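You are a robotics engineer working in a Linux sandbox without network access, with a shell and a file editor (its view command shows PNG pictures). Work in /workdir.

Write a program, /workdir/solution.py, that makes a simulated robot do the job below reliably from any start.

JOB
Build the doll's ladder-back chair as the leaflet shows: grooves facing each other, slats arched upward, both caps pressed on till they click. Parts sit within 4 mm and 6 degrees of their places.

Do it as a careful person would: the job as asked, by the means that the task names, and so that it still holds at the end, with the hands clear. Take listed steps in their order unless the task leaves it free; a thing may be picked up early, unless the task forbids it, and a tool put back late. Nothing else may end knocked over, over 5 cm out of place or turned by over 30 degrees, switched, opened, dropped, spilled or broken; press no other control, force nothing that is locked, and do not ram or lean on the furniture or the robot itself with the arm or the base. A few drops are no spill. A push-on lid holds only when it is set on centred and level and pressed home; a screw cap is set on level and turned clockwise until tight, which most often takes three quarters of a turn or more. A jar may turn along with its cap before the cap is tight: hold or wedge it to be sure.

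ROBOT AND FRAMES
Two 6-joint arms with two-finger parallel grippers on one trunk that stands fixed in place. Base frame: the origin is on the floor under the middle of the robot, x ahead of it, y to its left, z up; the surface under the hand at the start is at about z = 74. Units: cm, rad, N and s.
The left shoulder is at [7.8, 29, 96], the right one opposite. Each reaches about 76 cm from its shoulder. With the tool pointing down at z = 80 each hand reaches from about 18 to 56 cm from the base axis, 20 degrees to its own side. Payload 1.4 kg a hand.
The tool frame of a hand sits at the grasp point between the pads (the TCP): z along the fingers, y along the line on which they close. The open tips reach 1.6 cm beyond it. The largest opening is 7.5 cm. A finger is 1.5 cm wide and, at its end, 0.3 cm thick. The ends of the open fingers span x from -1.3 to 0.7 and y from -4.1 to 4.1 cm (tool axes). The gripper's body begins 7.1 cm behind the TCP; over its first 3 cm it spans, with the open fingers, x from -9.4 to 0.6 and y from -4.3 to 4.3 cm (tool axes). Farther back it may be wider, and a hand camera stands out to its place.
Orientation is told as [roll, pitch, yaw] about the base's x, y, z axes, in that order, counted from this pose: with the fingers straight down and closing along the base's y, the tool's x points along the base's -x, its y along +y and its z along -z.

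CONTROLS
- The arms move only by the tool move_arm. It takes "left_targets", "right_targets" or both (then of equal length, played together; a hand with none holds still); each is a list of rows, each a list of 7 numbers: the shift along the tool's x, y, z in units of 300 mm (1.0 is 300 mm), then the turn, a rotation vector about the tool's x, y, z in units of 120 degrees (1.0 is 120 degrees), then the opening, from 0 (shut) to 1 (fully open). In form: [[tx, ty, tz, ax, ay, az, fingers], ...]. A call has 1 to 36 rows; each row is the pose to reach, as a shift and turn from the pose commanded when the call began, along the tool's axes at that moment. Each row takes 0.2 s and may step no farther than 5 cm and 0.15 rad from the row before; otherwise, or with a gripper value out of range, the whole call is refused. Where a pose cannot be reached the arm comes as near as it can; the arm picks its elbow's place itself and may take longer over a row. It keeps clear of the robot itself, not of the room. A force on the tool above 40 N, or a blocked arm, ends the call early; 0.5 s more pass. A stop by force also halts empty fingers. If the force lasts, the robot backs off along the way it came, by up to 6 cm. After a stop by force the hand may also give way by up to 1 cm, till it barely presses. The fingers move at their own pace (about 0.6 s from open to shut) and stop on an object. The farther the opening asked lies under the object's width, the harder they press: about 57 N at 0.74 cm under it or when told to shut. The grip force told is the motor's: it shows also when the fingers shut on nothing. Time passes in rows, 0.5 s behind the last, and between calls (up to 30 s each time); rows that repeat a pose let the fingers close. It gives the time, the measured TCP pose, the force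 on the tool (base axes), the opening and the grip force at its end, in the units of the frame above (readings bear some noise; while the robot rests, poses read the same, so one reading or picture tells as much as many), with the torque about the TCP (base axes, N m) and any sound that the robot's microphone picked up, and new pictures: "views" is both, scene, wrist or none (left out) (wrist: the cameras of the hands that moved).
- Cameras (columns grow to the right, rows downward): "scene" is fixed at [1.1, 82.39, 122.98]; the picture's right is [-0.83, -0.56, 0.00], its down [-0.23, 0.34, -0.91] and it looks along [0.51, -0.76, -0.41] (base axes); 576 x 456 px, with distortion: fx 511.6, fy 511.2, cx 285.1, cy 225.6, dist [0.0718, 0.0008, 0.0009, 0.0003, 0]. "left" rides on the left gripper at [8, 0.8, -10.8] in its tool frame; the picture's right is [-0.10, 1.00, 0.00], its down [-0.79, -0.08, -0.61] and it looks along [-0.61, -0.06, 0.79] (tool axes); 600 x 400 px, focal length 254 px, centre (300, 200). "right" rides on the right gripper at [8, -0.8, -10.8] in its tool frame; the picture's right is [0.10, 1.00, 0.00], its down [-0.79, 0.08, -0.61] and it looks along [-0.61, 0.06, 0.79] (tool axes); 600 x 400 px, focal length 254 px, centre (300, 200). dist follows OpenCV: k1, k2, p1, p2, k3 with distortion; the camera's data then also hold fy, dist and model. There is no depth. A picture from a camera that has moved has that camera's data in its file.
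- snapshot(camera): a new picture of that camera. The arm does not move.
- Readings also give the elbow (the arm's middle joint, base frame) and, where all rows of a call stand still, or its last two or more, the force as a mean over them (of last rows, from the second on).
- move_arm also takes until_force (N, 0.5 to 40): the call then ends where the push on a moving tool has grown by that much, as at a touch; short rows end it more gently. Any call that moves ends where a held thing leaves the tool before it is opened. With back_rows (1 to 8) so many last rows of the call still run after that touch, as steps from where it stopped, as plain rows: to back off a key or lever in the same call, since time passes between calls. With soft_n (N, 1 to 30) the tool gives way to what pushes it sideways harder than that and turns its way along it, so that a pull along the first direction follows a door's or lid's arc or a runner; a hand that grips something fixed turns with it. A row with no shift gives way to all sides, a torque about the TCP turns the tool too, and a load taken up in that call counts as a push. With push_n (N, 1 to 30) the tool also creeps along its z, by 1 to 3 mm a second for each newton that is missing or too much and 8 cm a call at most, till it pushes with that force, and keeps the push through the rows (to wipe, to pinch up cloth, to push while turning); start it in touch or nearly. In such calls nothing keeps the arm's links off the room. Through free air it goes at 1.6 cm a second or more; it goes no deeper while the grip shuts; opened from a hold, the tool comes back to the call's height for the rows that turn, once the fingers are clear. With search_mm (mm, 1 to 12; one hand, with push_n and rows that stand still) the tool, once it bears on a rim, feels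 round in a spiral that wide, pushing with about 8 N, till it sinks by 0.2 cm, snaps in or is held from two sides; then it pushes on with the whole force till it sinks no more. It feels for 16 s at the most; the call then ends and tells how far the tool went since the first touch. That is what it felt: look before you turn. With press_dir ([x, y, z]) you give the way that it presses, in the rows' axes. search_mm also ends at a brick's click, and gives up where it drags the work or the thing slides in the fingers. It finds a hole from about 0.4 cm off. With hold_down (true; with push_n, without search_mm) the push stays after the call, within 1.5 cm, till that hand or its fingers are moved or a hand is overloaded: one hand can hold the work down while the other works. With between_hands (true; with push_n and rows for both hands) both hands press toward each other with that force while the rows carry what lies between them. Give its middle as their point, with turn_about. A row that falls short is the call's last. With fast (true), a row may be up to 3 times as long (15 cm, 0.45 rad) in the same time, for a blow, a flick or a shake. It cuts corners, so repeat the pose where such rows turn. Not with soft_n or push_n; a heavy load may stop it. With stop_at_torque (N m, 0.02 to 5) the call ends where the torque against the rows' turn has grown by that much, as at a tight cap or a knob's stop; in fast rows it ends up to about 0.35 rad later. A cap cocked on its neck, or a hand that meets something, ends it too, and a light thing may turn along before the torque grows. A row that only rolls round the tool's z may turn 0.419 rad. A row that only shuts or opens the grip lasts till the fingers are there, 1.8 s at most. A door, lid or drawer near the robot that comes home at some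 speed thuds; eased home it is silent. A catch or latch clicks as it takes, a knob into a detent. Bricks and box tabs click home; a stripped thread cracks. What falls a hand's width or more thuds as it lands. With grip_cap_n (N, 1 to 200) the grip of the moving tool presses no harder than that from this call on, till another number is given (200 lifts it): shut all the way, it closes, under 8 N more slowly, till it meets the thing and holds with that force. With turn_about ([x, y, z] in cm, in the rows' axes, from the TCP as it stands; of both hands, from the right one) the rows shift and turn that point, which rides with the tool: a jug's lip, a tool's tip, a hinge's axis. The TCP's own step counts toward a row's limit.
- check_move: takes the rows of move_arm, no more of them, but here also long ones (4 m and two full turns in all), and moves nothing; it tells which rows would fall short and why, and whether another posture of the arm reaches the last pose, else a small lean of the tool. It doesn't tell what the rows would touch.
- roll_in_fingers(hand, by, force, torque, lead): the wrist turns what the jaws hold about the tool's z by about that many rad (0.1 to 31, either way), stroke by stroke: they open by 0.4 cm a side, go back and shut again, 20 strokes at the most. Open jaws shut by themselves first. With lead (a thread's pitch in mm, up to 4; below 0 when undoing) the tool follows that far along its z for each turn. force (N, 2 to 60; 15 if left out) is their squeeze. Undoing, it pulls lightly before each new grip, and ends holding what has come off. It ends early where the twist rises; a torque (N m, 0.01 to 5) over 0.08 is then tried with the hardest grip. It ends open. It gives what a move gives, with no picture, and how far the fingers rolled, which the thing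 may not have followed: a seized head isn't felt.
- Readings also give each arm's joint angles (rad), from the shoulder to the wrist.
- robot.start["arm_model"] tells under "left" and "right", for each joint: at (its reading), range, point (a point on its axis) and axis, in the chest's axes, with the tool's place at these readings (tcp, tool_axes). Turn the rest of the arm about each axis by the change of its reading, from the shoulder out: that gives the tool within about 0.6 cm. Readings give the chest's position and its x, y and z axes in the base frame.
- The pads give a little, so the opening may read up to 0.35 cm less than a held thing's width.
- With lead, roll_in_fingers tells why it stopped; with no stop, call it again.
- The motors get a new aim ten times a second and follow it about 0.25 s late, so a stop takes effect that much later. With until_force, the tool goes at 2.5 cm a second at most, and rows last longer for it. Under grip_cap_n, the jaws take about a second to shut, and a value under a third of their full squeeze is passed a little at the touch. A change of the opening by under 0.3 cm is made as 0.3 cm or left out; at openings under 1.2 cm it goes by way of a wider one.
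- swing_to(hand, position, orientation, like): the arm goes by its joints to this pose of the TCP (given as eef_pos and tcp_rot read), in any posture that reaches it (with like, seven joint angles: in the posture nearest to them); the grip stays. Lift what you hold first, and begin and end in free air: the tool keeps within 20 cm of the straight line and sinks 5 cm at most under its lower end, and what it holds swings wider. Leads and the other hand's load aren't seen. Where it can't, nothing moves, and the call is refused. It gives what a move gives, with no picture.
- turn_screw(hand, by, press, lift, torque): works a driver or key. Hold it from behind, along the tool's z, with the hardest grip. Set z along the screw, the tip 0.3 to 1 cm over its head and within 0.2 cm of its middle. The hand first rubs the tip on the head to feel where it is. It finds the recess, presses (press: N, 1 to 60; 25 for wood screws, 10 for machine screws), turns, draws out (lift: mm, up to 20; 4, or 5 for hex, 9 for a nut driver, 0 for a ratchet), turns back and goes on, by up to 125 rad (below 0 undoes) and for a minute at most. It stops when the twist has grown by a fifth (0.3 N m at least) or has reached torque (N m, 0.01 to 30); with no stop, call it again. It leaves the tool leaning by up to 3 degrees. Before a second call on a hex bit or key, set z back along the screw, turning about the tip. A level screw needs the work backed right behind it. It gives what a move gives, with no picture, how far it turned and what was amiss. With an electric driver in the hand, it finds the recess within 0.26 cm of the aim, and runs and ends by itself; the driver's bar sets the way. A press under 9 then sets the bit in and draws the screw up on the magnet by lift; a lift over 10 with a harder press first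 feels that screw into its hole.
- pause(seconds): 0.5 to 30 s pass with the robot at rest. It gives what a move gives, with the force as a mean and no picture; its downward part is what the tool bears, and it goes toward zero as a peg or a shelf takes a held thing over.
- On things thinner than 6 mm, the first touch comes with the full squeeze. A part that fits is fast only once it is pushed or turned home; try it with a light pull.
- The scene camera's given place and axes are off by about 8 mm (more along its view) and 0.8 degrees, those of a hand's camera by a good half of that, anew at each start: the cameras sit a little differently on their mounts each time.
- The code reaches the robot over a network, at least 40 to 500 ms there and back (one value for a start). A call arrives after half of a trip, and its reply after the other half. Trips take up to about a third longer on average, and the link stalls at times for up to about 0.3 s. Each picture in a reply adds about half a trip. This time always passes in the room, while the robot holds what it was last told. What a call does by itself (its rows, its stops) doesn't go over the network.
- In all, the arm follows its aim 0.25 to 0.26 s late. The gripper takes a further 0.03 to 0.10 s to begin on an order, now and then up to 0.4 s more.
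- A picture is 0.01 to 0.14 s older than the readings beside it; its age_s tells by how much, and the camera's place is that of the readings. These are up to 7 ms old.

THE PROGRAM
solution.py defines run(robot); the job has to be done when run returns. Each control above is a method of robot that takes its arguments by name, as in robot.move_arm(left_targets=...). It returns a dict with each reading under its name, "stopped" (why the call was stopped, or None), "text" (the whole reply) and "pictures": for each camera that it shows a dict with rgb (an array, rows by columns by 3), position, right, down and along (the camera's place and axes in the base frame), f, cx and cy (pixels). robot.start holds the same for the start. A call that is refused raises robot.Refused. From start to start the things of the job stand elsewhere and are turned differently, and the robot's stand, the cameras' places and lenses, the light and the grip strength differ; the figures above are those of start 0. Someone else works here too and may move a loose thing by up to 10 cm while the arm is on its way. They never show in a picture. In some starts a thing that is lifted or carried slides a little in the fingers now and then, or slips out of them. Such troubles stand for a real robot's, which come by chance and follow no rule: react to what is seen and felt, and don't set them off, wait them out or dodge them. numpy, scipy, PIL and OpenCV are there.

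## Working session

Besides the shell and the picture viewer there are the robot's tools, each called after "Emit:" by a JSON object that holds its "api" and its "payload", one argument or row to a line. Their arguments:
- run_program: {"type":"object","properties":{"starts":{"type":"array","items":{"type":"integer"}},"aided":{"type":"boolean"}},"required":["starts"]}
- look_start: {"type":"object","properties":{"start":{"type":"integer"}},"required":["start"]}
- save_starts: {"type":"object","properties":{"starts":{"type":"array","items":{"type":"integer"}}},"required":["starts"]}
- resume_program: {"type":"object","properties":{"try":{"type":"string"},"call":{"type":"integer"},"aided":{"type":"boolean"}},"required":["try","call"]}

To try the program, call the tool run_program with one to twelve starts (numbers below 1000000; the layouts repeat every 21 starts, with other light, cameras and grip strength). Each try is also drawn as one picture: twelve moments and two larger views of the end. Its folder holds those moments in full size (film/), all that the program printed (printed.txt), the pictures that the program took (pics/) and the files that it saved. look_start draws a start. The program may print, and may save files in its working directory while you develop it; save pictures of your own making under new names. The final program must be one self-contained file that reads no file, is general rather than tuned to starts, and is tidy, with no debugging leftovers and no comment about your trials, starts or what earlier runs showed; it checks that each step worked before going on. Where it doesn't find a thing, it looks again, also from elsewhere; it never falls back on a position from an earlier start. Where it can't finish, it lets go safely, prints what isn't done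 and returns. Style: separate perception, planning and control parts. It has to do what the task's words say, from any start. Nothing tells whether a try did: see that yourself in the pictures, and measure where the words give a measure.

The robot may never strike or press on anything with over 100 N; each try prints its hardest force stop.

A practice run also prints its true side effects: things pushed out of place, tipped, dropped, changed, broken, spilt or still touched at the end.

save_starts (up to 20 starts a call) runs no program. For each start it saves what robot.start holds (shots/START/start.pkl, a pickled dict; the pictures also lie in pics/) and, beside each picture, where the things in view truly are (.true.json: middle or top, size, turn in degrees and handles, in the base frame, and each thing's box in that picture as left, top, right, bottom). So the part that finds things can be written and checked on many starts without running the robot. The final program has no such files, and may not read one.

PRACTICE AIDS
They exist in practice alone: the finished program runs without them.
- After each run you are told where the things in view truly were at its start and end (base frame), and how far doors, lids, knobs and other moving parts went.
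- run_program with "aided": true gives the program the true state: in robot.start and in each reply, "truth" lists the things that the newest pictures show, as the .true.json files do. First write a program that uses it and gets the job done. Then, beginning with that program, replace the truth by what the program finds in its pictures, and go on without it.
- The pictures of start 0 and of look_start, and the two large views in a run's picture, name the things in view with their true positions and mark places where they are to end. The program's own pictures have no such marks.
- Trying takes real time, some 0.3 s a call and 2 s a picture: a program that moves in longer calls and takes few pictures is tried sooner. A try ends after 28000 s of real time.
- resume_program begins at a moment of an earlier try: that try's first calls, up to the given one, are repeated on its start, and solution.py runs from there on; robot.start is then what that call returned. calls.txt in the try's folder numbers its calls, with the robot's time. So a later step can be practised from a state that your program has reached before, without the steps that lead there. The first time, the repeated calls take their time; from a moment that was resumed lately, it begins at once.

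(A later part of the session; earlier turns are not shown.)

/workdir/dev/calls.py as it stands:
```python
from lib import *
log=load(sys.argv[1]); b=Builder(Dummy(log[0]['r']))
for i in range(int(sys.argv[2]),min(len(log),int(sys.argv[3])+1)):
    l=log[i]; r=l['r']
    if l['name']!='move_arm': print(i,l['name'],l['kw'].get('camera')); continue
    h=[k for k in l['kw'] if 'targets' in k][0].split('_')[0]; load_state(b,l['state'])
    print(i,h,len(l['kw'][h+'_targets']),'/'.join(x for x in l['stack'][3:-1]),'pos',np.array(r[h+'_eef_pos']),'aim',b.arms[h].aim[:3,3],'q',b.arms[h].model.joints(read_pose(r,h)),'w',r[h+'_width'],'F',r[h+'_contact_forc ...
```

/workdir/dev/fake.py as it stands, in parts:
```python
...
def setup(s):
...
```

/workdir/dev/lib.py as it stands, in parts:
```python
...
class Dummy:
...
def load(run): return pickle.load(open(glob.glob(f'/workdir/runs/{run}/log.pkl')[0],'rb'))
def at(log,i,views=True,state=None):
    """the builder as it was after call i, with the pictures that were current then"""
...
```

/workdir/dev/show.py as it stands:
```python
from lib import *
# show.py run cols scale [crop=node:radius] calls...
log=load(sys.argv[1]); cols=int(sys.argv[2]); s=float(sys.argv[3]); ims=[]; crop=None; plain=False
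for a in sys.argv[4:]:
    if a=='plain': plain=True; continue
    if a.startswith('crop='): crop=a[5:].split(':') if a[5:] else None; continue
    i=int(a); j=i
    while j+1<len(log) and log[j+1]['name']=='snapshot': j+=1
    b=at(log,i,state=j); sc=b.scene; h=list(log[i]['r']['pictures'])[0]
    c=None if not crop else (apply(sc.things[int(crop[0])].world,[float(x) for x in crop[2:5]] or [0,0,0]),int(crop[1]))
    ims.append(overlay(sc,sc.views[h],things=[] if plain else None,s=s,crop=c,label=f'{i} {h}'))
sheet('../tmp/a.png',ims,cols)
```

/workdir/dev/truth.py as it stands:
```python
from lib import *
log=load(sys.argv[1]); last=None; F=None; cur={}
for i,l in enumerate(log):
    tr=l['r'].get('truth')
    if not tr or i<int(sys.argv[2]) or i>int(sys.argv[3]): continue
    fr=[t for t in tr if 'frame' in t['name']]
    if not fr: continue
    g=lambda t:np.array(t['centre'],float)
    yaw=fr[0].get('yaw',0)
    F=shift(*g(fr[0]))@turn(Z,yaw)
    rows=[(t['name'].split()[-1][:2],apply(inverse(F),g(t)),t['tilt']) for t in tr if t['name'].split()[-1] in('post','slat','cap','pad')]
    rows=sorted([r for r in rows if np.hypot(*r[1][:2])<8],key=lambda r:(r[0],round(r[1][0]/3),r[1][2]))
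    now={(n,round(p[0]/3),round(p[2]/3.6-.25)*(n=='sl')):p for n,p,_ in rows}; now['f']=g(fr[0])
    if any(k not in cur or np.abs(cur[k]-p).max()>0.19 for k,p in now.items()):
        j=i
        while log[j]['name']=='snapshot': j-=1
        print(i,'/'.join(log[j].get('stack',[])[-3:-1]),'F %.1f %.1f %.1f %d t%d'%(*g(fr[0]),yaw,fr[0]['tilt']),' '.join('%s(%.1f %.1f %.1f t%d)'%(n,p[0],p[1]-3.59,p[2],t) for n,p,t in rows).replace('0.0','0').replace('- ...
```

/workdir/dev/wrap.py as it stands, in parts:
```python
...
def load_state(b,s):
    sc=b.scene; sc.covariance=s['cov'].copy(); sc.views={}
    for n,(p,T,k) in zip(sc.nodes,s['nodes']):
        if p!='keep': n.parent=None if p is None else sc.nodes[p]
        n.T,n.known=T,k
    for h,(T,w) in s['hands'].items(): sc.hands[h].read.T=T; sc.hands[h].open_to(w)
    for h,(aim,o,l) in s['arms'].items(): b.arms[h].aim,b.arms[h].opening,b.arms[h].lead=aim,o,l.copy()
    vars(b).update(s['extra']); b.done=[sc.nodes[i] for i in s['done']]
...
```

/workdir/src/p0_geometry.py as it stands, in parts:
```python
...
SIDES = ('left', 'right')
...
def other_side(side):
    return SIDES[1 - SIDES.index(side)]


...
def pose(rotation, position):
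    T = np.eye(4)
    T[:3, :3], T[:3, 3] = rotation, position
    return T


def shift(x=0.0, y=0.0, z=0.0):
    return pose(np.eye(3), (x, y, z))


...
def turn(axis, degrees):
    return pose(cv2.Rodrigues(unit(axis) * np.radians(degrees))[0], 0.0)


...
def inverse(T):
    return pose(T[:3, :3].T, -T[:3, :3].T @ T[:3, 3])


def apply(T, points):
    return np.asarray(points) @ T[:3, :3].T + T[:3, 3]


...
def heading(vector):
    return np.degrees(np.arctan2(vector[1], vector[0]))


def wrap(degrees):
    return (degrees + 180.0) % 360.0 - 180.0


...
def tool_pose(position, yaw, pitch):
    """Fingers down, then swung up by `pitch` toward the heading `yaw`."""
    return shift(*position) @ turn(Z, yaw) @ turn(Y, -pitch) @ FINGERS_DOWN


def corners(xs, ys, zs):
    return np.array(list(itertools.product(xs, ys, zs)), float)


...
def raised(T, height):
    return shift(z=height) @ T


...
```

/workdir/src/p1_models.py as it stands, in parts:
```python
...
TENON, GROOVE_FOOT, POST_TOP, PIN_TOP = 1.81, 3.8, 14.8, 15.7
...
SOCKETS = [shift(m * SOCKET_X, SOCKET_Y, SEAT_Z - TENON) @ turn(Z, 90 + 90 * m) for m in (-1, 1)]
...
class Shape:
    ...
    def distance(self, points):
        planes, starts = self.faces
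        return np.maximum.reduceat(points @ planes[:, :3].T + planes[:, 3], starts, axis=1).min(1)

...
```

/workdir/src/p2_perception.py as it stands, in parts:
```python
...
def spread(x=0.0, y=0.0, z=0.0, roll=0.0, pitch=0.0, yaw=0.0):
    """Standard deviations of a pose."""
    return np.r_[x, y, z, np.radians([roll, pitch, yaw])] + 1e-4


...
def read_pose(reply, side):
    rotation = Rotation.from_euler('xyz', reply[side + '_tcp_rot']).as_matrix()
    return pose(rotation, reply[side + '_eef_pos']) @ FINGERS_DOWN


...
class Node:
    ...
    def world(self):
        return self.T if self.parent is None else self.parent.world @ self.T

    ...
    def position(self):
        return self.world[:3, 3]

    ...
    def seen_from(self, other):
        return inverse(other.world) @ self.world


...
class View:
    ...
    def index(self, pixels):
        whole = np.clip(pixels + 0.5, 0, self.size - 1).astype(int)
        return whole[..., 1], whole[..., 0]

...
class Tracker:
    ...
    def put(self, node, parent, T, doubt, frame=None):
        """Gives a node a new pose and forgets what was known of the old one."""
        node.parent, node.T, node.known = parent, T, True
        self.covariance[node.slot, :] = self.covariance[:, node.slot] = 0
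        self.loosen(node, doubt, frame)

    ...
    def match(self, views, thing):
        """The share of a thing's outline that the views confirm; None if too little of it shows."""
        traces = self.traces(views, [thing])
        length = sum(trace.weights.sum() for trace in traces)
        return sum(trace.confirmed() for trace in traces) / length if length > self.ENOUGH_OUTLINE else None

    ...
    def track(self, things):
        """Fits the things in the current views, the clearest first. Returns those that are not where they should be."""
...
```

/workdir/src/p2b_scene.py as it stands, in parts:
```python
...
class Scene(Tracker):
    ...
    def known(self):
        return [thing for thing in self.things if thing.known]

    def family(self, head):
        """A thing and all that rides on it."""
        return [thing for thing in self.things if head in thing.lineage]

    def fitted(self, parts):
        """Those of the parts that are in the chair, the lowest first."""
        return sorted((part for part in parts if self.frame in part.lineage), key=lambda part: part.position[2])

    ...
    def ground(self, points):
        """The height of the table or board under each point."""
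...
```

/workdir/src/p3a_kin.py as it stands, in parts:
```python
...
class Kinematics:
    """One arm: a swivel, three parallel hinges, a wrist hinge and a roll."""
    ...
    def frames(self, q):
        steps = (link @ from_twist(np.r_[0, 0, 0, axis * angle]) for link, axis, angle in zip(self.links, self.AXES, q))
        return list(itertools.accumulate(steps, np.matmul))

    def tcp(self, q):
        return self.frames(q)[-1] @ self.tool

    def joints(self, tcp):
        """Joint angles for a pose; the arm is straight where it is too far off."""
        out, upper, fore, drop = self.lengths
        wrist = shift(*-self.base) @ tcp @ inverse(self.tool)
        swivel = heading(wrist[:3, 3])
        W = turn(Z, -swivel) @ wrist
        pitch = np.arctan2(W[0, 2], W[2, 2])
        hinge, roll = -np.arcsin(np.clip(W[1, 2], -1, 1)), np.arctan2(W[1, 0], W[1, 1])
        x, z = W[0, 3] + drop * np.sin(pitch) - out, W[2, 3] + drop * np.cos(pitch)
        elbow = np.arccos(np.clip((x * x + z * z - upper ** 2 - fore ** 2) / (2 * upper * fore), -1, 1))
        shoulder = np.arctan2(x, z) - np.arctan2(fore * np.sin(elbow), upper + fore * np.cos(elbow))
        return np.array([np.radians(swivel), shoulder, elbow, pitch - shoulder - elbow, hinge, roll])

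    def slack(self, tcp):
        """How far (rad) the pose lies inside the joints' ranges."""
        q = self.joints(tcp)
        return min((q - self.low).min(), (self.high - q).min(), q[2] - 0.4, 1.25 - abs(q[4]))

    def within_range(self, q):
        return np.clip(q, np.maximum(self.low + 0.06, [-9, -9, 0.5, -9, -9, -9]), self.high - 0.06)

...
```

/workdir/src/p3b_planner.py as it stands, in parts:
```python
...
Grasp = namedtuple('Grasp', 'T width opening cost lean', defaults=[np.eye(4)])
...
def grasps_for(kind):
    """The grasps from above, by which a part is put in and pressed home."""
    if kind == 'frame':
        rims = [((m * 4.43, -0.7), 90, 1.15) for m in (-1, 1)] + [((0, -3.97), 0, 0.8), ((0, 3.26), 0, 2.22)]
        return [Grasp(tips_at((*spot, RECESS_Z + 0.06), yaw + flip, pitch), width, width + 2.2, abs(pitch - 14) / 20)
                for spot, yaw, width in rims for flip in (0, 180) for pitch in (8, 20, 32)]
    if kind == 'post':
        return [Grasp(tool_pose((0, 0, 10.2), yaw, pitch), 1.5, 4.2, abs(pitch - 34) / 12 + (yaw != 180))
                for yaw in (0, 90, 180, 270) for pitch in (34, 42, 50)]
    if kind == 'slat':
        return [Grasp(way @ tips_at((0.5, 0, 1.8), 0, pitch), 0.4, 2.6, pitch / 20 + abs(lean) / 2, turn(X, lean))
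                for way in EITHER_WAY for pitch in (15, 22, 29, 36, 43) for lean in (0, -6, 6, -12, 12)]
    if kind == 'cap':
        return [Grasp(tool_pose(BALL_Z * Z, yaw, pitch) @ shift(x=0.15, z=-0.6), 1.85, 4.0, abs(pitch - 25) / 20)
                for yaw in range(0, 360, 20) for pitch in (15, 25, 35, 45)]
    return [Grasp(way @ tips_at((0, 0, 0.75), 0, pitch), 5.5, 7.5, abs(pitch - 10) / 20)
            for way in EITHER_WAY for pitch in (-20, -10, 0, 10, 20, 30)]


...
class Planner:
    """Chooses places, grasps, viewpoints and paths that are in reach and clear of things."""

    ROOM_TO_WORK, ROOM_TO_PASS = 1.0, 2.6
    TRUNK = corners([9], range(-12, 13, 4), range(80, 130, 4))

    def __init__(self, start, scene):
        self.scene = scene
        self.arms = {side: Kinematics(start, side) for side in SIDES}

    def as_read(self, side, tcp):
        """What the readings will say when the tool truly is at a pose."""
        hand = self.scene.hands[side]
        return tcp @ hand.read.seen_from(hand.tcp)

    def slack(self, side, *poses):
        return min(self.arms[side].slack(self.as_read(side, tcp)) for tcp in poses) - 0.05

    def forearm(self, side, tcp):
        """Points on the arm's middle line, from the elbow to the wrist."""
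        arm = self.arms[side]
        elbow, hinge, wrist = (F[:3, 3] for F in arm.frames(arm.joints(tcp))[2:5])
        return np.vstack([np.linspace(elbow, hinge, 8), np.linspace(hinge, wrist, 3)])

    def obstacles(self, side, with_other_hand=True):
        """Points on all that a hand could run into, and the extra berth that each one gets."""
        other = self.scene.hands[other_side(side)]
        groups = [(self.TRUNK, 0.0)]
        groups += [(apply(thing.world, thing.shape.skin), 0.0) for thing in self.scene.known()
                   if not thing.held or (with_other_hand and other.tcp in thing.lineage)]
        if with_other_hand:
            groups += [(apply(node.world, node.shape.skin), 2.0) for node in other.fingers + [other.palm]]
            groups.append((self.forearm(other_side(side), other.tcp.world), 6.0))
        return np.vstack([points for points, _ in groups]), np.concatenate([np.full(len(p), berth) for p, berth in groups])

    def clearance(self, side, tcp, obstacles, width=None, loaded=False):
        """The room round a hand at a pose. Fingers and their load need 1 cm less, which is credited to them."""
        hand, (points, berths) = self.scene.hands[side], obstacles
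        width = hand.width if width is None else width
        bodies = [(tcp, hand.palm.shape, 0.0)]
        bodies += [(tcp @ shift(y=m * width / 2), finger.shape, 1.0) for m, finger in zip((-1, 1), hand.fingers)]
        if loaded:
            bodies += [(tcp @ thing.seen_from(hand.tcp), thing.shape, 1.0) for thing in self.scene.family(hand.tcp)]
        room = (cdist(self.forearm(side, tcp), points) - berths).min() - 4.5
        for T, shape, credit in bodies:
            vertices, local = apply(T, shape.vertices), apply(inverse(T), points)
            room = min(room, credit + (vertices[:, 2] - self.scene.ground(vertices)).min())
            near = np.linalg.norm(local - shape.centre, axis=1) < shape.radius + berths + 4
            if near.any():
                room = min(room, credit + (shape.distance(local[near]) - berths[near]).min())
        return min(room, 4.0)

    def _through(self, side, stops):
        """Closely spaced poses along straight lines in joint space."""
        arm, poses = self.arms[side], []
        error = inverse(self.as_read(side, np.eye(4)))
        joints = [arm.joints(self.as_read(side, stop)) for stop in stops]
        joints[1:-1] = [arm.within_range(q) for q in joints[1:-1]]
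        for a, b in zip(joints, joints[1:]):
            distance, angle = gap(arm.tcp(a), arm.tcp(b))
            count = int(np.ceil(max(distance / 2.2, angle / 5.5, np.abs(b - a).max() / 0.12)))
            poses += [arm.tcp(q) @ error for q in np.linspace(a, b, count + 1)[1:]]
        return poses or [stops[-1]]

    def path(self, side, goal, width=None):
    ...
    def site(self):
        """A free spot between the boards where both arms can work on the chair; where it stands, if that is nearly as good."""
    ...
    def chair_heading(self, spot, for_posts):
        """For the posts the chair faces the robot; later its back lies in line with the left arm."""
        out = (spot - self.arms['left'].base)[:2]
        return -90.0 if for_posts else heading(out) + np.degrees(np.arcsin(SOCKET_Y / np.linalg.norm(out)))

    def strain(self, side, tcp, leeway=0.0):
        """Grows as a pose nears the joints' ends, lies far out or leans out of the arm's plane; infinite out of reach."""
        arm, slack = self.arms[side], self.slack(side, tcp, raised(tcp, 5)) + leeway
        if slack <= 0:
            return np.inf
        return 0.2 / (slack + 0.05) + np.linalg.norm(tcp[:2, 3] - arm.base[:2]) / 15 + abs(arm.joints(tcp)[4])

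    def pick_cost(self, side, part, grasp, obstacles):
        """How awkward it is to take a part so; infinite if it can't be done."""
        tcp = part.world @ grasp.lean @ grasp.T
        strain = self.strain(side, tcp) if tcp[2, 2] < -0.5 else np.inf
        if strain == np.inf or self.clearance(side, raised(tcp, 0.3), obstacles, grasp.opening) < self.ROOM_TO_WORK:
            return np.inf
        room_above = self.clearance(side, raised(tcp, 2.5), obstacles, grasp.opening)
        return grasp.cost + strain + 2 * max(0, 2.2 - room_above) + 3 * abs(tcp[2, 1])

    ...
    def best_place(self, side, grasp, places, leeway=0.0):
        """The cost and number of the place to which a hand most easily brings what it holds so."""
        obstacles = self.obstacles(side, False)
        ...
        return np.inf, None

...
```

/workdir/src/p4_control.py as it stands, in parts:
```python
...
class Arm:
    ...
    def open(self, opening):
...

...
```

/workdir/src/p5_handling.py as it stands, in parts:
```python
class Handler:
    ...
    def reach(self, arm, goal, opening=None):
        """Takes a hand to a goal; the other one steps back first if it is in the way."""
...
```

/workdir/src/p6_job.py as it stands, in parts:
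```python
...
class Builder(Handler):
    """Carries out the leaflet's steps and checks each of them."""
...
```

```bash
cd /workdir/dev && export OMP_NUM_THREADS=1 OPENBLAS_NUM_THREADS=1 && cat > s2.py <<'E'
from lib import *
for run,h,a,c in (('013_start1','right',30,130),('013_start13','left',255,300)):
    log=load(run); b=Builder(Dummy(log[0]['r'])); K=b.arms[h].model; print(run)
    for i in range(a,c):
        l=log[i]
        if l['name']=='move_arm' and h+'_targets' in l['kw'] and (l['stack'][-2] in('settle',) or l['r']['stopped'] or 'reach,' in l['r']['text']):
            load_state(b,l['state']); aim=b.arms[h].aim; rd=read_pose(l['r'],h)
            print(i,l['stack'][-2],np.round(1000*(K.joints(aim)-K.joints(rd))),aim[:3,3]-rd[:3,3],'STOP' if l['r']['stopped'] else '','SHORT'*('reach,' in l['r']['text']))
E
python s2.py
```

```text
013_start1
43 settle [-5. 11.  6. -7.  9. -3.] [-0.02 -0.1  -0.66]  
45 settle [-4. 10.  1. -4.  6. -3.] [-0.07 -0.11 -0.5 ]  
52 follow [0. 0. 0. 0. 0. 0.] [0. 0. 0.] STOP 
58 settle [-7. 12.  4. -1.  8.  2.] [-0.13 -0.38 -0.66]  
60 settle [-1. 14.  2. -1. -0. -6.] [-0.28 -0.23 -0.71]  
62 settle [-6. 13. -1.  1.  8. -3.] [-0.15 -0.3  -0.61]  
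013_start13
270 follow [-112.   48.   86. -514.   23.    5.] [ 4.06 -6.46  4.47]  SHORT
```

```bash
cd /workdir/dev && export OMP_NUM_THREADS=1 OPENBLAS_NUM_THREADS=1 && cat > s3.py <<'E'
from lib import *
for run in sys.argv[1:]:
    log=load(run); b=Builder(Dummy(log[0]['r'])); sc=b.scene
    for line in open(f'../runs/{run}/dbg.txt'):
        g=re.match(r'\[(\d+)\] (slid|sits slat) ([\d.]+)',line)
        if not g: continue
        i=int(g.group(1))
        if 'inspect' in log[i]['stack']: continue
        load_state(b,log[i]['state'])
        if g.group(2)=='slid':
            # state at i is after let_go: redo the look
            b=at(log,i,state=i-1); sc=b.scene; s=[x for x in sc.slats if x.held][0]; sc.track(sc.family(sc.frame)+[s])
        else: s=sc.fitted(sc.slats)[-1]
        out=[]
        for p in sorted(sc.posts,key=lambda p:p.T[0,3]):
            e=apply(s.seen_from(p),[(-3.84,0,1.8),(3.84,0,1.8)]); e=e[e[:,0].argmin()]; out+=[.735-e[0],e[1]]
        print(run[4:],i,g.group(2)[:4],g.group(3),np.array(out),'splay %.2f'%(np.linalg.norm(np.subtract(*[apply(p.T,POST_TOP*Z) for p in sc.posts]))-8.4))
E
python s3.py 013_start{2,11,13,7} 2>&1 | grep -v surprise
```

```text
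start2 174 slid 5.48 [ 0.31  0.01  0.01 -0.08] splay 0.53
start2 178 sits 2.59 [ 0.35  0.24 -0.   -0.44] splay 0.64
start2 192 sits 0.09 [ 0.33  0.01  0.35 -0.08] splay 0.09
start2 245 slid 5.19 [ 0.34  0.01 -0.03  0.03] splay 0.54
start2 249 sits 0.2 [ 0.33  0.08 -0.01  0.08] splay 0.64
start2 281 slid 3.8 [ 0.2  -0.08 -0.05  0.09] splay 0.66
start2 285 sits 0.15 [ 0.24 -0.03 -0.06  0.21] splay 0.65
start11 128 slid 4.79 [ 0.29 -0.02  0.39 -0.04] splay 0.08
start11 132 sits 7.9 [ 0.37 -0.01  0.38 -0.04] splay -0.01
start11 145 sits 0.08 [ 0.34 -0.01  0.36 -0.02] splay 0.02
start11 177 slid 5.63 [ 0.38 -0.04 -0.05  0.21] splay 0.52
start11 181 sits 0.2 [0.32 0.04 0.   0.06] splay 0.63
start11 215 slid 3.8 [ 0.2  -0.03 -0.06  0.12] splay 0.67
start11 219 sits 0.19 [ 0.22 -0.03 -0.07  0.22] splay 0.68
start13 145 slid 5.48 [ 0.33  0.    0.33 -0.04] splay 0.09
start13 149 sits 7.8 [ 0.36  0.32  0.4  -0.02] splay -0.03
start13 162 sits 0.09 [ 0.36  0.01  0.33 -0.04] splay 0.04
start13 205 slid 5.41 [ 0.46  0.   -0.06  0.14] splay 0.44
start13 209 sits 0.19 [ 0.33 -0.04  0.01  0.07] splay 0.61
start13 241 slid 3.8 [ 0.22  0.01 -0.09 -0.  ] splay 0.67
start13 245 sits 0.41 [-0.22  0.11  0.39  0.05] splay 0.64
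start13 258 sits 0.16 [ 0.2  -0.04 -0.05  0.17] splay 0.69
start7 171 slid 5.48 [ 0.41 -0.03 -0.1   0.13] splay 0.54
start7 175 sits 8.5 [-0.14  0.2   0.2  -0.03] splay 0.72
start7 187 sits 0.11 [ 0.38  0.05  0.33 -0.05] splay 0.03
start7 221 slid 6.52 [ 0.41 -0.03  0.29  0.01] splay 0.05
start7 225 sits 5.12 [ 0.33  0.21  0.38 -0.03] splay 0.03
start7 246 sits 0.05 [ 0.35  0.02  0.36 -0.03] splay 0.03
start7 280 slid 3.8 [ 0.44 -0.01  0.25  0.  ] splay 0.06
start7 284 sits 0.1 [ 0.36 -0.01  0.31  0.02] splay 0.08
```

```bash
cd /workdir/dev && export OMP_NUM_THREADS=1 OPENBLAS_NUM_THREADS=1 && python truth.py 013_start11 118 146 | cut -c1-170; python calls.py 013_start11 121 131 | cut -c1-220; python show.py 013_start11 2 1.1 127 128 131 132
```

```text
118 engage/settle F 35.2 -1.1 78.2 -45 t0 po(-4.2 0.1 10.2 t0) po(4.2 0 10.2 t0) sl(0.2 0 19.9 t5)
119 engage/follow F 35.2 -1.1 78.2 -45 t0 po(-4.2 0.1 10.2 t0) po(4.2 0 10.3 t0) sl(0 -0.1 18.9 t5)
122 engage/follow F 35.2 -1.1 78.2 -45 t0 po(-4.2 0.1 10.2 t0) po(4.3 0 10.3 t1) sl(0.3 -0.1 18.5 t5)
125 thread_slat/glide F 35.2 -1.1 78.2 -45 t0 po(-4.2 0.1 10.3 t0) po(4.2 -0.1 10.3 t1) sl(0 -0.1 18.1 t1)
126 thread_slat/glide F 35.2 -1.1 78.2 -45 t0 po(-4.2 0 10.3 t0) po(4.2 -0.1 10.3 t1) sl(0.1 -0.1 15.0 t2)
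129 let_go/open F 35.2 -1.1 78.2 -45 t0 po(-4.2 0.1 10.2 t0) po(4.2 0 10.2 t0) sl(-0.1 0 8.1 t0)
137 push_home/glide F 35.2 -1.1 78.2 -45 t0 po(-4.2 0.2 10.3 t1) po(4.2 0.2 10.3 t1) sl(-0.1 0.2 8.1 t2)
121 snapshot right
122 left 7 fit_slat/thread_slat/engage/follow pos [38.23  2.11 97.47] aim [38.29  2.05 97.26] q [-0.71  0.41  1.12 -1.91 -0.04 -0.1 ] w 0.38 F [1.3, -0.1, 1.1] 
123 snapshot left
124 snapshot right
125 left 6 fit_slat/thread_slat/glide pos [37.97  2.24 96.89] aim [37.92  2.16 97.24] q [-0.71  0.31  1.3  -2.08 -0.04 -0.1 ] w 0.38 F [1.7, 0.5, 0.1] 
126 left 9 fit_slat/thread_slat/glide pos [37.95  2.22 93.76] aim [37.92  2.13 93.46] q [-0.71  0.31  1.43 -2.23 -0.03 -0.1 ] w 0.38 F [-0.3, 0.0, 0.2] 
127 snapshot left
128 snapshot right
129 left 2 fit_slat/thread_slat/let_go/open pos [37.95  2.21 93.71] aim [37.92  2.13 93.46] q [-0.71  0.31  1.43 -2.23 -0.04 -0.1 ] w 1.97 F [-0.3, 0.4, 0.8] 
130 left 7 fit_slat/thread_slat/withdraw/glide pos [37.97  2.25 99.72] aim [ 37.95   2.19 100.27] q [-0.71  0.3   1.21 -1.99 -0.03 -0.1 ] w 1.97 F [0.8, 0.1, 0.4] 
131 snapshot left
```

View /workdir/tmp/a.png

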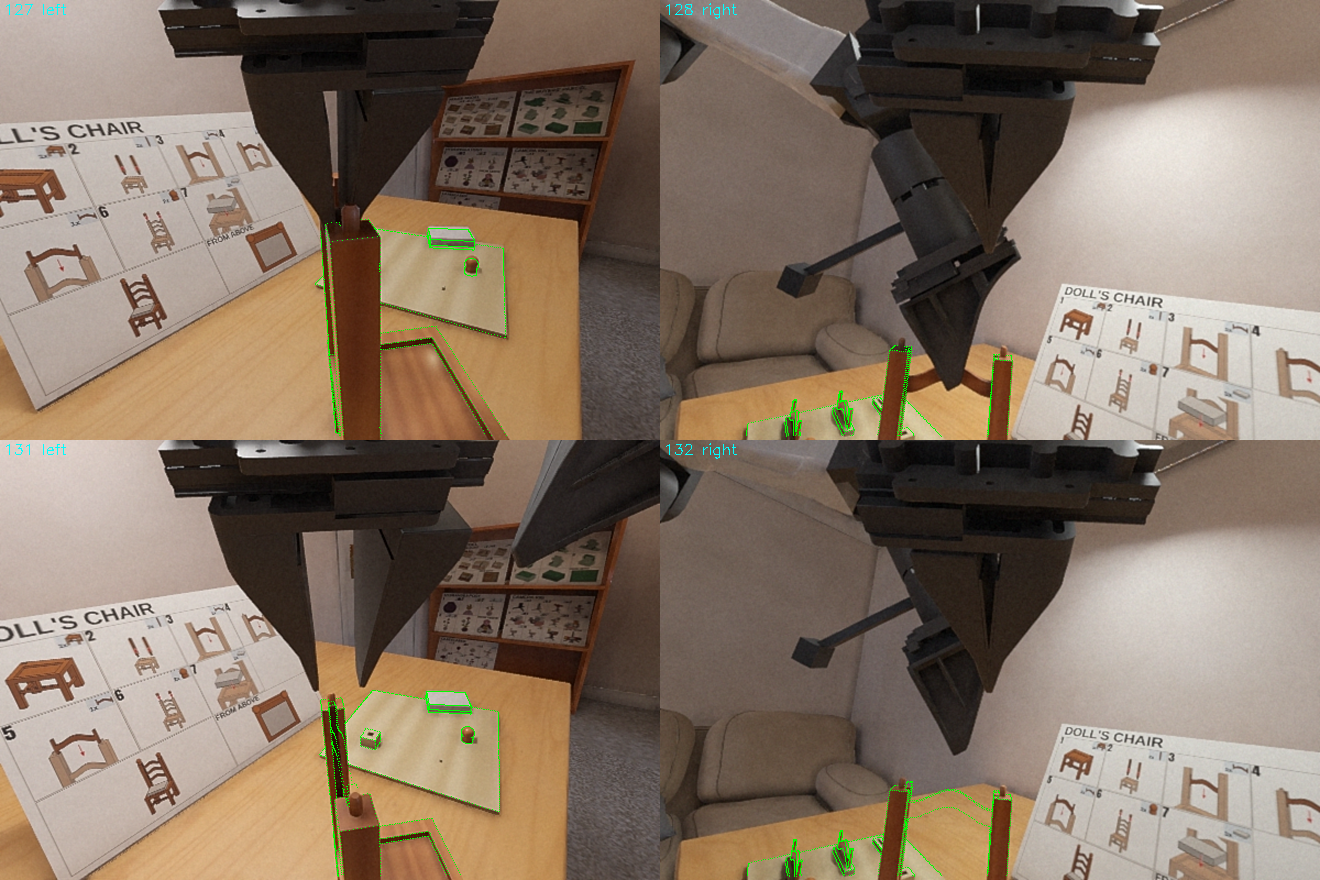

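```bash
cd /workdir && mkdir -p bak && cp -r src bak/src_013 && python - <<'E'
import re
def sub(path, old, new, count=1):
    s=open(path).read(); assert s.count(old)>=1, (path, old[:60]); assert count!=1 or s.count(old)==1,(path,'multi',old[:60]); open(path,'w').write(s.replace(old,new))
def block(path, start, end, new):
    s=open(path).read(); a=s.index(start); b=s.index(end,a+1) if end else len(s); open(path,'w').write(s[:a]+new+s[b:])
open('dev/ed.py','w').write('''def sub(path, old, new, count=1):
    path='/workdir/src/'+path if '/' not in path else path
    s=open(path).read(); assert s.count(old)>=1, (path, old[:60]); assert count!=1 or s.count(old)==1,(path,'multi',old[:60]); open(path,'w').write(s.replace(old,new))
def block(path, start, end, new):
    path='/workdir/src/'+path if '/' not in path else path
    s=open(path).read(); assert s.count(start)==1,(path,start,s.count(start)); a=s.index(start); b=s.index(end,a+1) if end else len(s); open(path,'w').write(s[:a]+new+s[b:])
''')
K='src/p3a_kin.py'
block(K,'    def joints(self, tcp):','    def within_range','''    def joints(self, tcp):
        """Joint angles for a pose, or for a stack of poses; the arm is straight where it is too far off."""
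        out, upper, fore, drop = self.lengths
        ahead, aside, up, _ = np.moveaxis(shift(*-self.base) @ tcp @ inverse(self.tool), (-2, -1), (0, 1))
        swivel = np.arctan2(aside[3], ahead[3])
        ahead, aside = np.cos(swivel) * ahead + np.sin(swivel) * aside, np.cos(swivel) * aside - np.sin(swivel) * ahead
        pitch = np.arctan2(ahead[2], up[2])
        hinge, roll = -np.arcsin(np.clip(aside[2], -1, 1)), np.arctan2(aside[0], aside[1])
        x, z = ahead[3] + drop * np.sin(pitch) - out, up[3] + drop * np.cos(pitch)
        elbow = np.arccos(np.clip((x * x + z * z - upper ** 2 - fore ** 2) / (2 * upper * fore), -1, 1))
        shoulder = np.arctan2(x, z) - np.arctan2(fore * np.sin(elbow), upper + fore * np.cos(elbow))
        return np.stack([swivel, shoulder, elbow, pitch - shoulder - elbow, hinge, roll], -1)

    def slack(self, q):
        """How far (rad) joint angles lie inside their ranges."""
        return np.min([np.minimum(q - self.low, self.high - q).min(-1), q[..., 2] - 0.4, 1.25 - abs(q[..., 4])], 0)

''')
E
cd dev && export OMP_NUM_THREADS=1 OPENBLAS_NUM_THREADS=1 && python - <<'E'
from ed import *
P='p3b_planner.py'
block(P,'    ROOM_TO_WORK, ROOM_TO_PASS = 1.0, 2.6','    def _through','''    ROOM_TO_WORK, ROOM_TO_PASS = 1.0, 2.6
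    TRUNK = corners([9], range(-12, 13, 4), range(80, 130, 4))
    PLATFORM = np.vstack([corners([x], np.arange(-42, 43, 1.5), [z]) for x, z in ((16, 80), (16, 83.3), (13, 83.3), (10, 83.3))])

    def __init__(self, start, scene):
        self.scene = scene
        self.arms = {side: Kinematics(start, side) for side in SIDES}

    def as_read(self, side, tcp):
        """What the readings will say when the tool truly is at a pose."""
        hand = self.scene.hands[side]
        return tcp @ hand.read.seen_from(hand.tcp)

    def slack(self, side, tcp):
        arm = self.arms[side]
        return arm.slack(arm.joints(self.as_read(side, tcp))) - 0.05

    def limbs(self, side, tcp):
        """Points on the middle lines of an arm's column, upper arm and forearm."""
        arm = self.arms[side]
        base, shoulder, elbow, hinge, wrist = (F[:3, 3] for F in arm.frames(arm.joints(tcp))[:5])
        return (np.linspace(base - 13 * Z, base, 5), np.linspace(shoulder, elbow, 8),
                np.vstack([np.linspace(elbow, hinge, 8), np.linspace(hinge, wrist, 3)]))

    def obstacles(self, side, with_other_hand=True):
        """Points on all that a hand could run into, and the extra berth that each one gets."""
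        other = self.scene.hands[other_side(side)]
        groups = [(self.TRUNK, 0.0), (self.PLATFORM, 2.2)]
        groups += [(apply(thing.world, thing.shape.skin), 0.0) for thing in self.scene.known()
                   if not thing.held or (with_other_hand and other.tcp in thing.lineage)]
        if with_other_hand:
            groups += [(apply(node.world, node.shape.skin), 2.0) for node in other.fingers + [other.palm]]
            groups.append((np.vstack(self.limbs(other_side(side), other.tcp.world)), 6.0))
        return np.vstack([points for points, _ in groups]), np.concatenate([np.full(len(p), berth) for p, berth in groups])

    def clearance(self, side, tcp, obstacles, width=None, loaded=False):
        """The room round a hand at a pose. Fingers and their load need 1 cm less, which is credited to them."""
        hand, (points, berths) = self.scene.hands[side], obstacles
        width = hand.width if width is None else width
        bodies = [(tcp, hand.palm.shape, 0.0)]
        bodies += [(tcp @ shift(y=m * width / 2), finger.shape, 1.0) for m, finger in zip((-1, 1), hand.fingers)]
        if loaded:
            bodies += [(tcp @ thing.seen_from(hand.tcp), thing.shape, 1.0) for thing in self.scene.family(hand.tcp)]
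        (column, upper_arm, forearm), eye = self.limbs(side, tcp), [(tcp @ hand.mount)[:3, 3]]
        room = min((cdist(forearm, points) - berths).min() - 4.5, cdist(eye, column).min() - 9, cdist(eye, upper_arm).min() - 7.3)
        for T, shape, credit in bodies:
            vertices, local = apply(T, shape.vertices), apply(inverse(T), points)
            room = min(room, credit + (vertices[:, 2] - self.scene.ground(vertices)).min())
            near = np.linalg.norm(local - shape.centre, axis=1) < shape.radius + berths + 4
            if near.any():
                room = min(room, credit + (shape.distance(local[near]) - berths[near]).min())
        return min(room, 4.0)

''')
sub(P,"""        return [Grasp(tool_pose((0, 0, 10.2), yaw, pitch), 1.5, 4.2, abs(pitch - 34) / 12 + (yaw != 180))
                for yaw in (0, 90, 180, 270) for pitch in (34, 42, 50)]""","""        return [Grasp(tool_pose(height * Z, yaw, pitch), 1.5, 4.2, abs(pitch - 34) / 12)
                for yaw in (0, 90, 180, 270) for pitch, height in ((16, 11.2), (25, 11.0), (34, 10.2), (42, 10.2), (50, 10.2))]""")
sub(P,"for pitch in (15, 25, 35, 45)]","for pitch in (5, 15, 25, 35, 45)]")
block(P,'    def strain(self','    def pick_cost','''    def strain(self, side, tcp, leeway=0.0):
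        """Grows as poses near the joints' ends, lie far out or lean out of the arm's plane; infinite out of reach."""
        arm, slack = self.arms[side], np.minimum(self.slack(side, tcp), self.slack(side, raised(tcp, 5))) + leeway
        out = np.linalg.norm(tcp[..., :2, 3] - arm.base[:2], axis=-1)
        return np.where(slack > 0, 0.2 / (abs(slack) + 0.05), np.inf) + out / 15 + abs(arm.joints(tcp)[..., 4])

''')
E
cat > s4.py <<'E'
from fake import *
for s in range(21):
    b,R=setup(s); sc=b.scene; pl=b.planner; spot=pl.site(); sc.put(sc.frame,None,shift(*spot)@turn(Z,pl.chair_heading(spot,False)),spread())
    out=[]
    for p,side in zip(sc.posts,('right','left')):
        ob=pl.obstacles(side,False); G=grasps_for('post')
        out.append('%s (%.0f %.0f h%.0f)'%(side[0],*p.position[:2],wrap(heading(p.world[:3,0])-180)))
        for y in range(1,4):
            c=[(pl.pick_cost(side,p,g,ob),k) for k,g in enumerate(G[5*y:5*y+5])]
            out.append('y%d:'%(90*y)+'/'.join('%.0f,%d'%min((x+pl.best_place(side,G[5*y+k],[sc.frame.world@S])[0],k) for x,k in c) for S in SOCKETS))
    print(s,spot[:2],*out)
E
python s4.py
```

```text
0 [35.5  1. ] r (52 -19 h-13) y90:inf,0/inf,0 y180:inf,0/inf,0 y270:inf,0/11,2 l (53 35 h-4) y90:16,0/inf,0 y180:inf,0/10,2 y270:14,2/inf,0
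1 [35.  1.] r (54 -28 h-7) y90:inf,0/inf,0 y180:inf,0/inf,0 y270:inf,0/12,2 l (59 20 h12) y90:20,3/inf,0 y180:inf,0/11,2 y270:inf,0/inf,0
2 [35.5  1. ] r (57 -22 h-4) y90:inf,0/inf,0 y180:inf,0/inf,0 y270:inf,0/inf,0 l (56 26 h5) y90:16,2/inf,0 y180:inf,0/10,2 y270:inf,0/inf,0
3 [35.  2.] r (55 -14 h-4) y90:inf,0/inf,0 y180:inf,0/inf,0 y270:inf,0/12,2 l (52 31 h9) y90:13,2/inf,0 y180:inf,0/10,2 y270:14,0/inf,0
4 [35.5  1. ] r (52 -15 h2) y90:inf,0/inf,0 y180:inf,0/inf,0 y270:inf,0/11,2 l (51 35 h16) y90:14,0/inf,0 y180:inf,0/10,2 y270:14,0/inf,0
5 [35.5  1. ] r (53 -20 h1) y90:inf,0/inf,0 y180:inf,0/inf,0 y270:inf,0/12,2 l (53 27 h0) y90:14,0/inf,0 y180:inf,0/10,2 y270:16,0/inf,0
6 [35.5  1. ] r (52 -13 h2) y90:inf,0/inf,0 y180:inf,0/inf,0 y270:inf,0/11,2 l (52 32 h0) y90:14,0/inf,0 y180:inf,0/10,2 y270:14,0/inf,0
7 [35.5  1. ] r (53 -27 h-14) y90:inf,0/inf,0 y180:inf,0/inf,0 y270:inf,0/11,2 l (52 20 h-1) y90:14,2/inf,0 y180:inf,0/10,2 y270:inf,0/inf,0
8 [35.5  1. ] r (51 -21 h1) y90:15,0/inf,0 y180:inf,0/inf,0 y270:inf,0/11,2 l (51 27 h-4) y90:14,0/inf,0 y180:inf,0/10,2 y270:14,0/inf,0
9 [35.5  1. ] r (54 -25 h-9) y90:inf,0/inf,0 y180:inf,0/inf,0 y270:inf,0/11,2 l (52 22 h4) y90:14,2/inf,0 y180:inf,0/10,2 y270:inf,0/inf,0
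10 [35.5  1. ] r (59 -31 h-13) y90:inf,0/inf,0 y180:inf,0/inf,0 y270:inf,0/inf,0 l (55 20 h6) y90:14,2/inf,0 y180:inf,0/10,2 y270:inf,0/inf,0
11 [35.5  1. ] r (51 -22 h10) y90:12,2/inf,0 y180:inf,0/inf,0 y270:inf,0/12,2 l (49 24 h-7) y90:13,0/inf,0 y180:inf,0/10,2 y270:13,0/inf,0
12 [35.5  1. ] r (54 -26 h-14) y90:inf,0/inf,0 y180:inf,0/inf,0 y270:inf,0/11,2 l (52 26 h10) y90:14,2/inf,0 y180:inf,0/10,2 y270:inf,0/inf,0
13 [35.5  1. ] r (52 -17 h5) y90:inf,0/inf,0 y180:inf,0/inf,0 y270:inf,0/11,2 l (53 29 h3) y90:14,0/inf,0 y180:inf,0/10,2 y270:15,0/inf,0
14 [35.5  1. ] r (54 -27 h3) y90:inf,0/inf,0 y180:inf,0/inf,0 y270:inf,0/inf,0 l (51 24 h-8) y90:14,0/inf,0 y180:inf,0/10,2 y270:14,0/inf,0
15 [35.5  1. ] r (48 -18 h1) y90:14,0/inf,0 y180:inf,0/inf,0 y270:inf,0/11,2 l (46 33 h-6) y90:13,0/inf,0 y180:inf,0/9,2 y270:13,0/inf,0
16 [35.5  1. ] r (52 -10 h15) y90:inf,0/inf,0 y180:inf,0/inf,0 y270:inf,0/inf,0 l (49 36 h5) y90:13,0/inf,0 y180:inf,0/10,2 y270:13,0/inf,0
17 [35.5  1. ] r (52 -19 h9) y90:16,0/inf,0 y180:inf,0/inf,0 y270:inf,0/12,2 l (53 33 h16) y90:14,2/inf,0 y180:inf,0/10,2 y270:inf,0/inf,0
18 [35.5  1. ] r (56 -19 h-10) y90:inf,0/inf,0 y180:inf,0/inf,0 y270:inf,0/12,2 l (60 28 h10) y90:inf,0/inf,0 y180:inf,0/11,2 y270:inf,0/inf,0
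19 [35.5  1. ] r (48 -25 h2) y90:11,2/inf,0 y180:inf,0/inf,0 y270:inf,0/11,2 l (50 20 h8) y90:13,2/inf,0 y180:inf,0/10,2 y270:15,0/inf,0
20 [35.5  2. ] r (51 -14 h-5) y90:inf,0/inf,0 y180:inf,0/inf,0 y270:inf,0/11,2 l (55 32 h11) y90:14,2/inf,0 y180:inf,0/10,2 y270:inf,0/inf,0
```

```bash
cd /workdir/dev && cat > s5.py <<'E'
import re,glob,sys,numpy as np
from collections import defaultdict
res=defaultdict(list); miss=defaultdict(list); hov=defaultdict(list)
for f in sorted(sum((glob.glob(f'../runs/{a}*/dbg.txt') for a in sys.argv[1:]),[])):
    kind=None; seq=''
    for l in open(f):
        g=re.match(r'\[\d+\] (approach) (post|slat|cap|pad)',l)
        if g or 'TROUBLE' in l:
            if seq: res[kind].append(seq)
            seq=''
            if g: kind=g.group(2)
        g=re.match(r'\[\d+\] (hover|DOWN) \[([^\]]*)\]',l)
        if g:
            v=np.array(g.group(2).split(),float)
            if g.group(1)=='hover':
                h=v; hov[kind].append(v)
                if abs(v[:2]).max()>.22: seq+='.'
            else:
                ok=v[2]<-.2 and abs(v[:2]).max()<.45; seq+='Y' if ok else 'n'
                if not ok: miss[kind].append(np.r_[h,v])
    if seq: res[kind].append(seq)
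np.set_printoptions(precision=2,suppress=True,linewidth=200)
for k in res:
    print(k,' '.join(res[k])); H=np.array(hov[k]); H=H[abs(H[:,:2]).max(1)<.4]; print('  hover mean',H.mean(0),'sd',H.std(0))
    if miss[k]: M=np.array(miss[k]); print('  miss |xy| pct',np.percentile(abs(M[:,3:5]).max(1),[10,25,50,75]),'z',np.percentile(M[:,5],[10,50,90]))
E
python s5.py 010 011 013
```

```text
None YYYnYY Y.nYYnYnYn.YYYYYYY YYYYYYYY
  hover mean [0.02 0.04 0.59] sd [0.1  0.11 0.2 ]
  miss |xy| pct [0.06 0.12 0.14 0.15] z [-0.15  0.01  0.09]
post n.Y Y nn.Y Y Y nY Y nnnn.nnnnnnnnn Y n.Y n.Y nnnnnnY ..n.n.Y Y Y n.Y Y Y nnnnnY Y n....Y
  hover mean [-0.02  0.04  0.68] sd [0.13 0.1  0.31]
  miss |xy| pct [0.12 0.22 0.27 0.29] z [0.01 0.12 0.24]
slat YY Yn.YY Yn.n.YY YY YY nYY YY YY YY YnYY YY n.nYY nYn..YY YY YY YY YY YY YY YnYY YY YY YY
  hover mean [0.05 0.01 0.44] sd [0.13 0.06 0.1 ]
  miss |xy| pct [0.06 0.09 0.1  0.12] z [-0.07  0.01  0.03]
cap nY Y Y Y Y Y nY nnY nn.nY Y Y
  hover mean [-0.02 -0.02  0.47] sd [0.07 0.09 0.08]
  miss |xy| pct [0.06 0.08 0.1  0.2 ] z [-0.05  0.03  0.19]
pad nn..nnn....nnn nn...nnnnnnnnn ......nnnnnnnn .nnnn.nnnnnnn. nY Y Y
  hover mean [ 0.12 -0.07  0.4 ] sd [0.09 0.11 0.07]
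  miss |xy| pct [0.14 0.16 0.28 0.37] z [-0.14  0.09  0.14]
```

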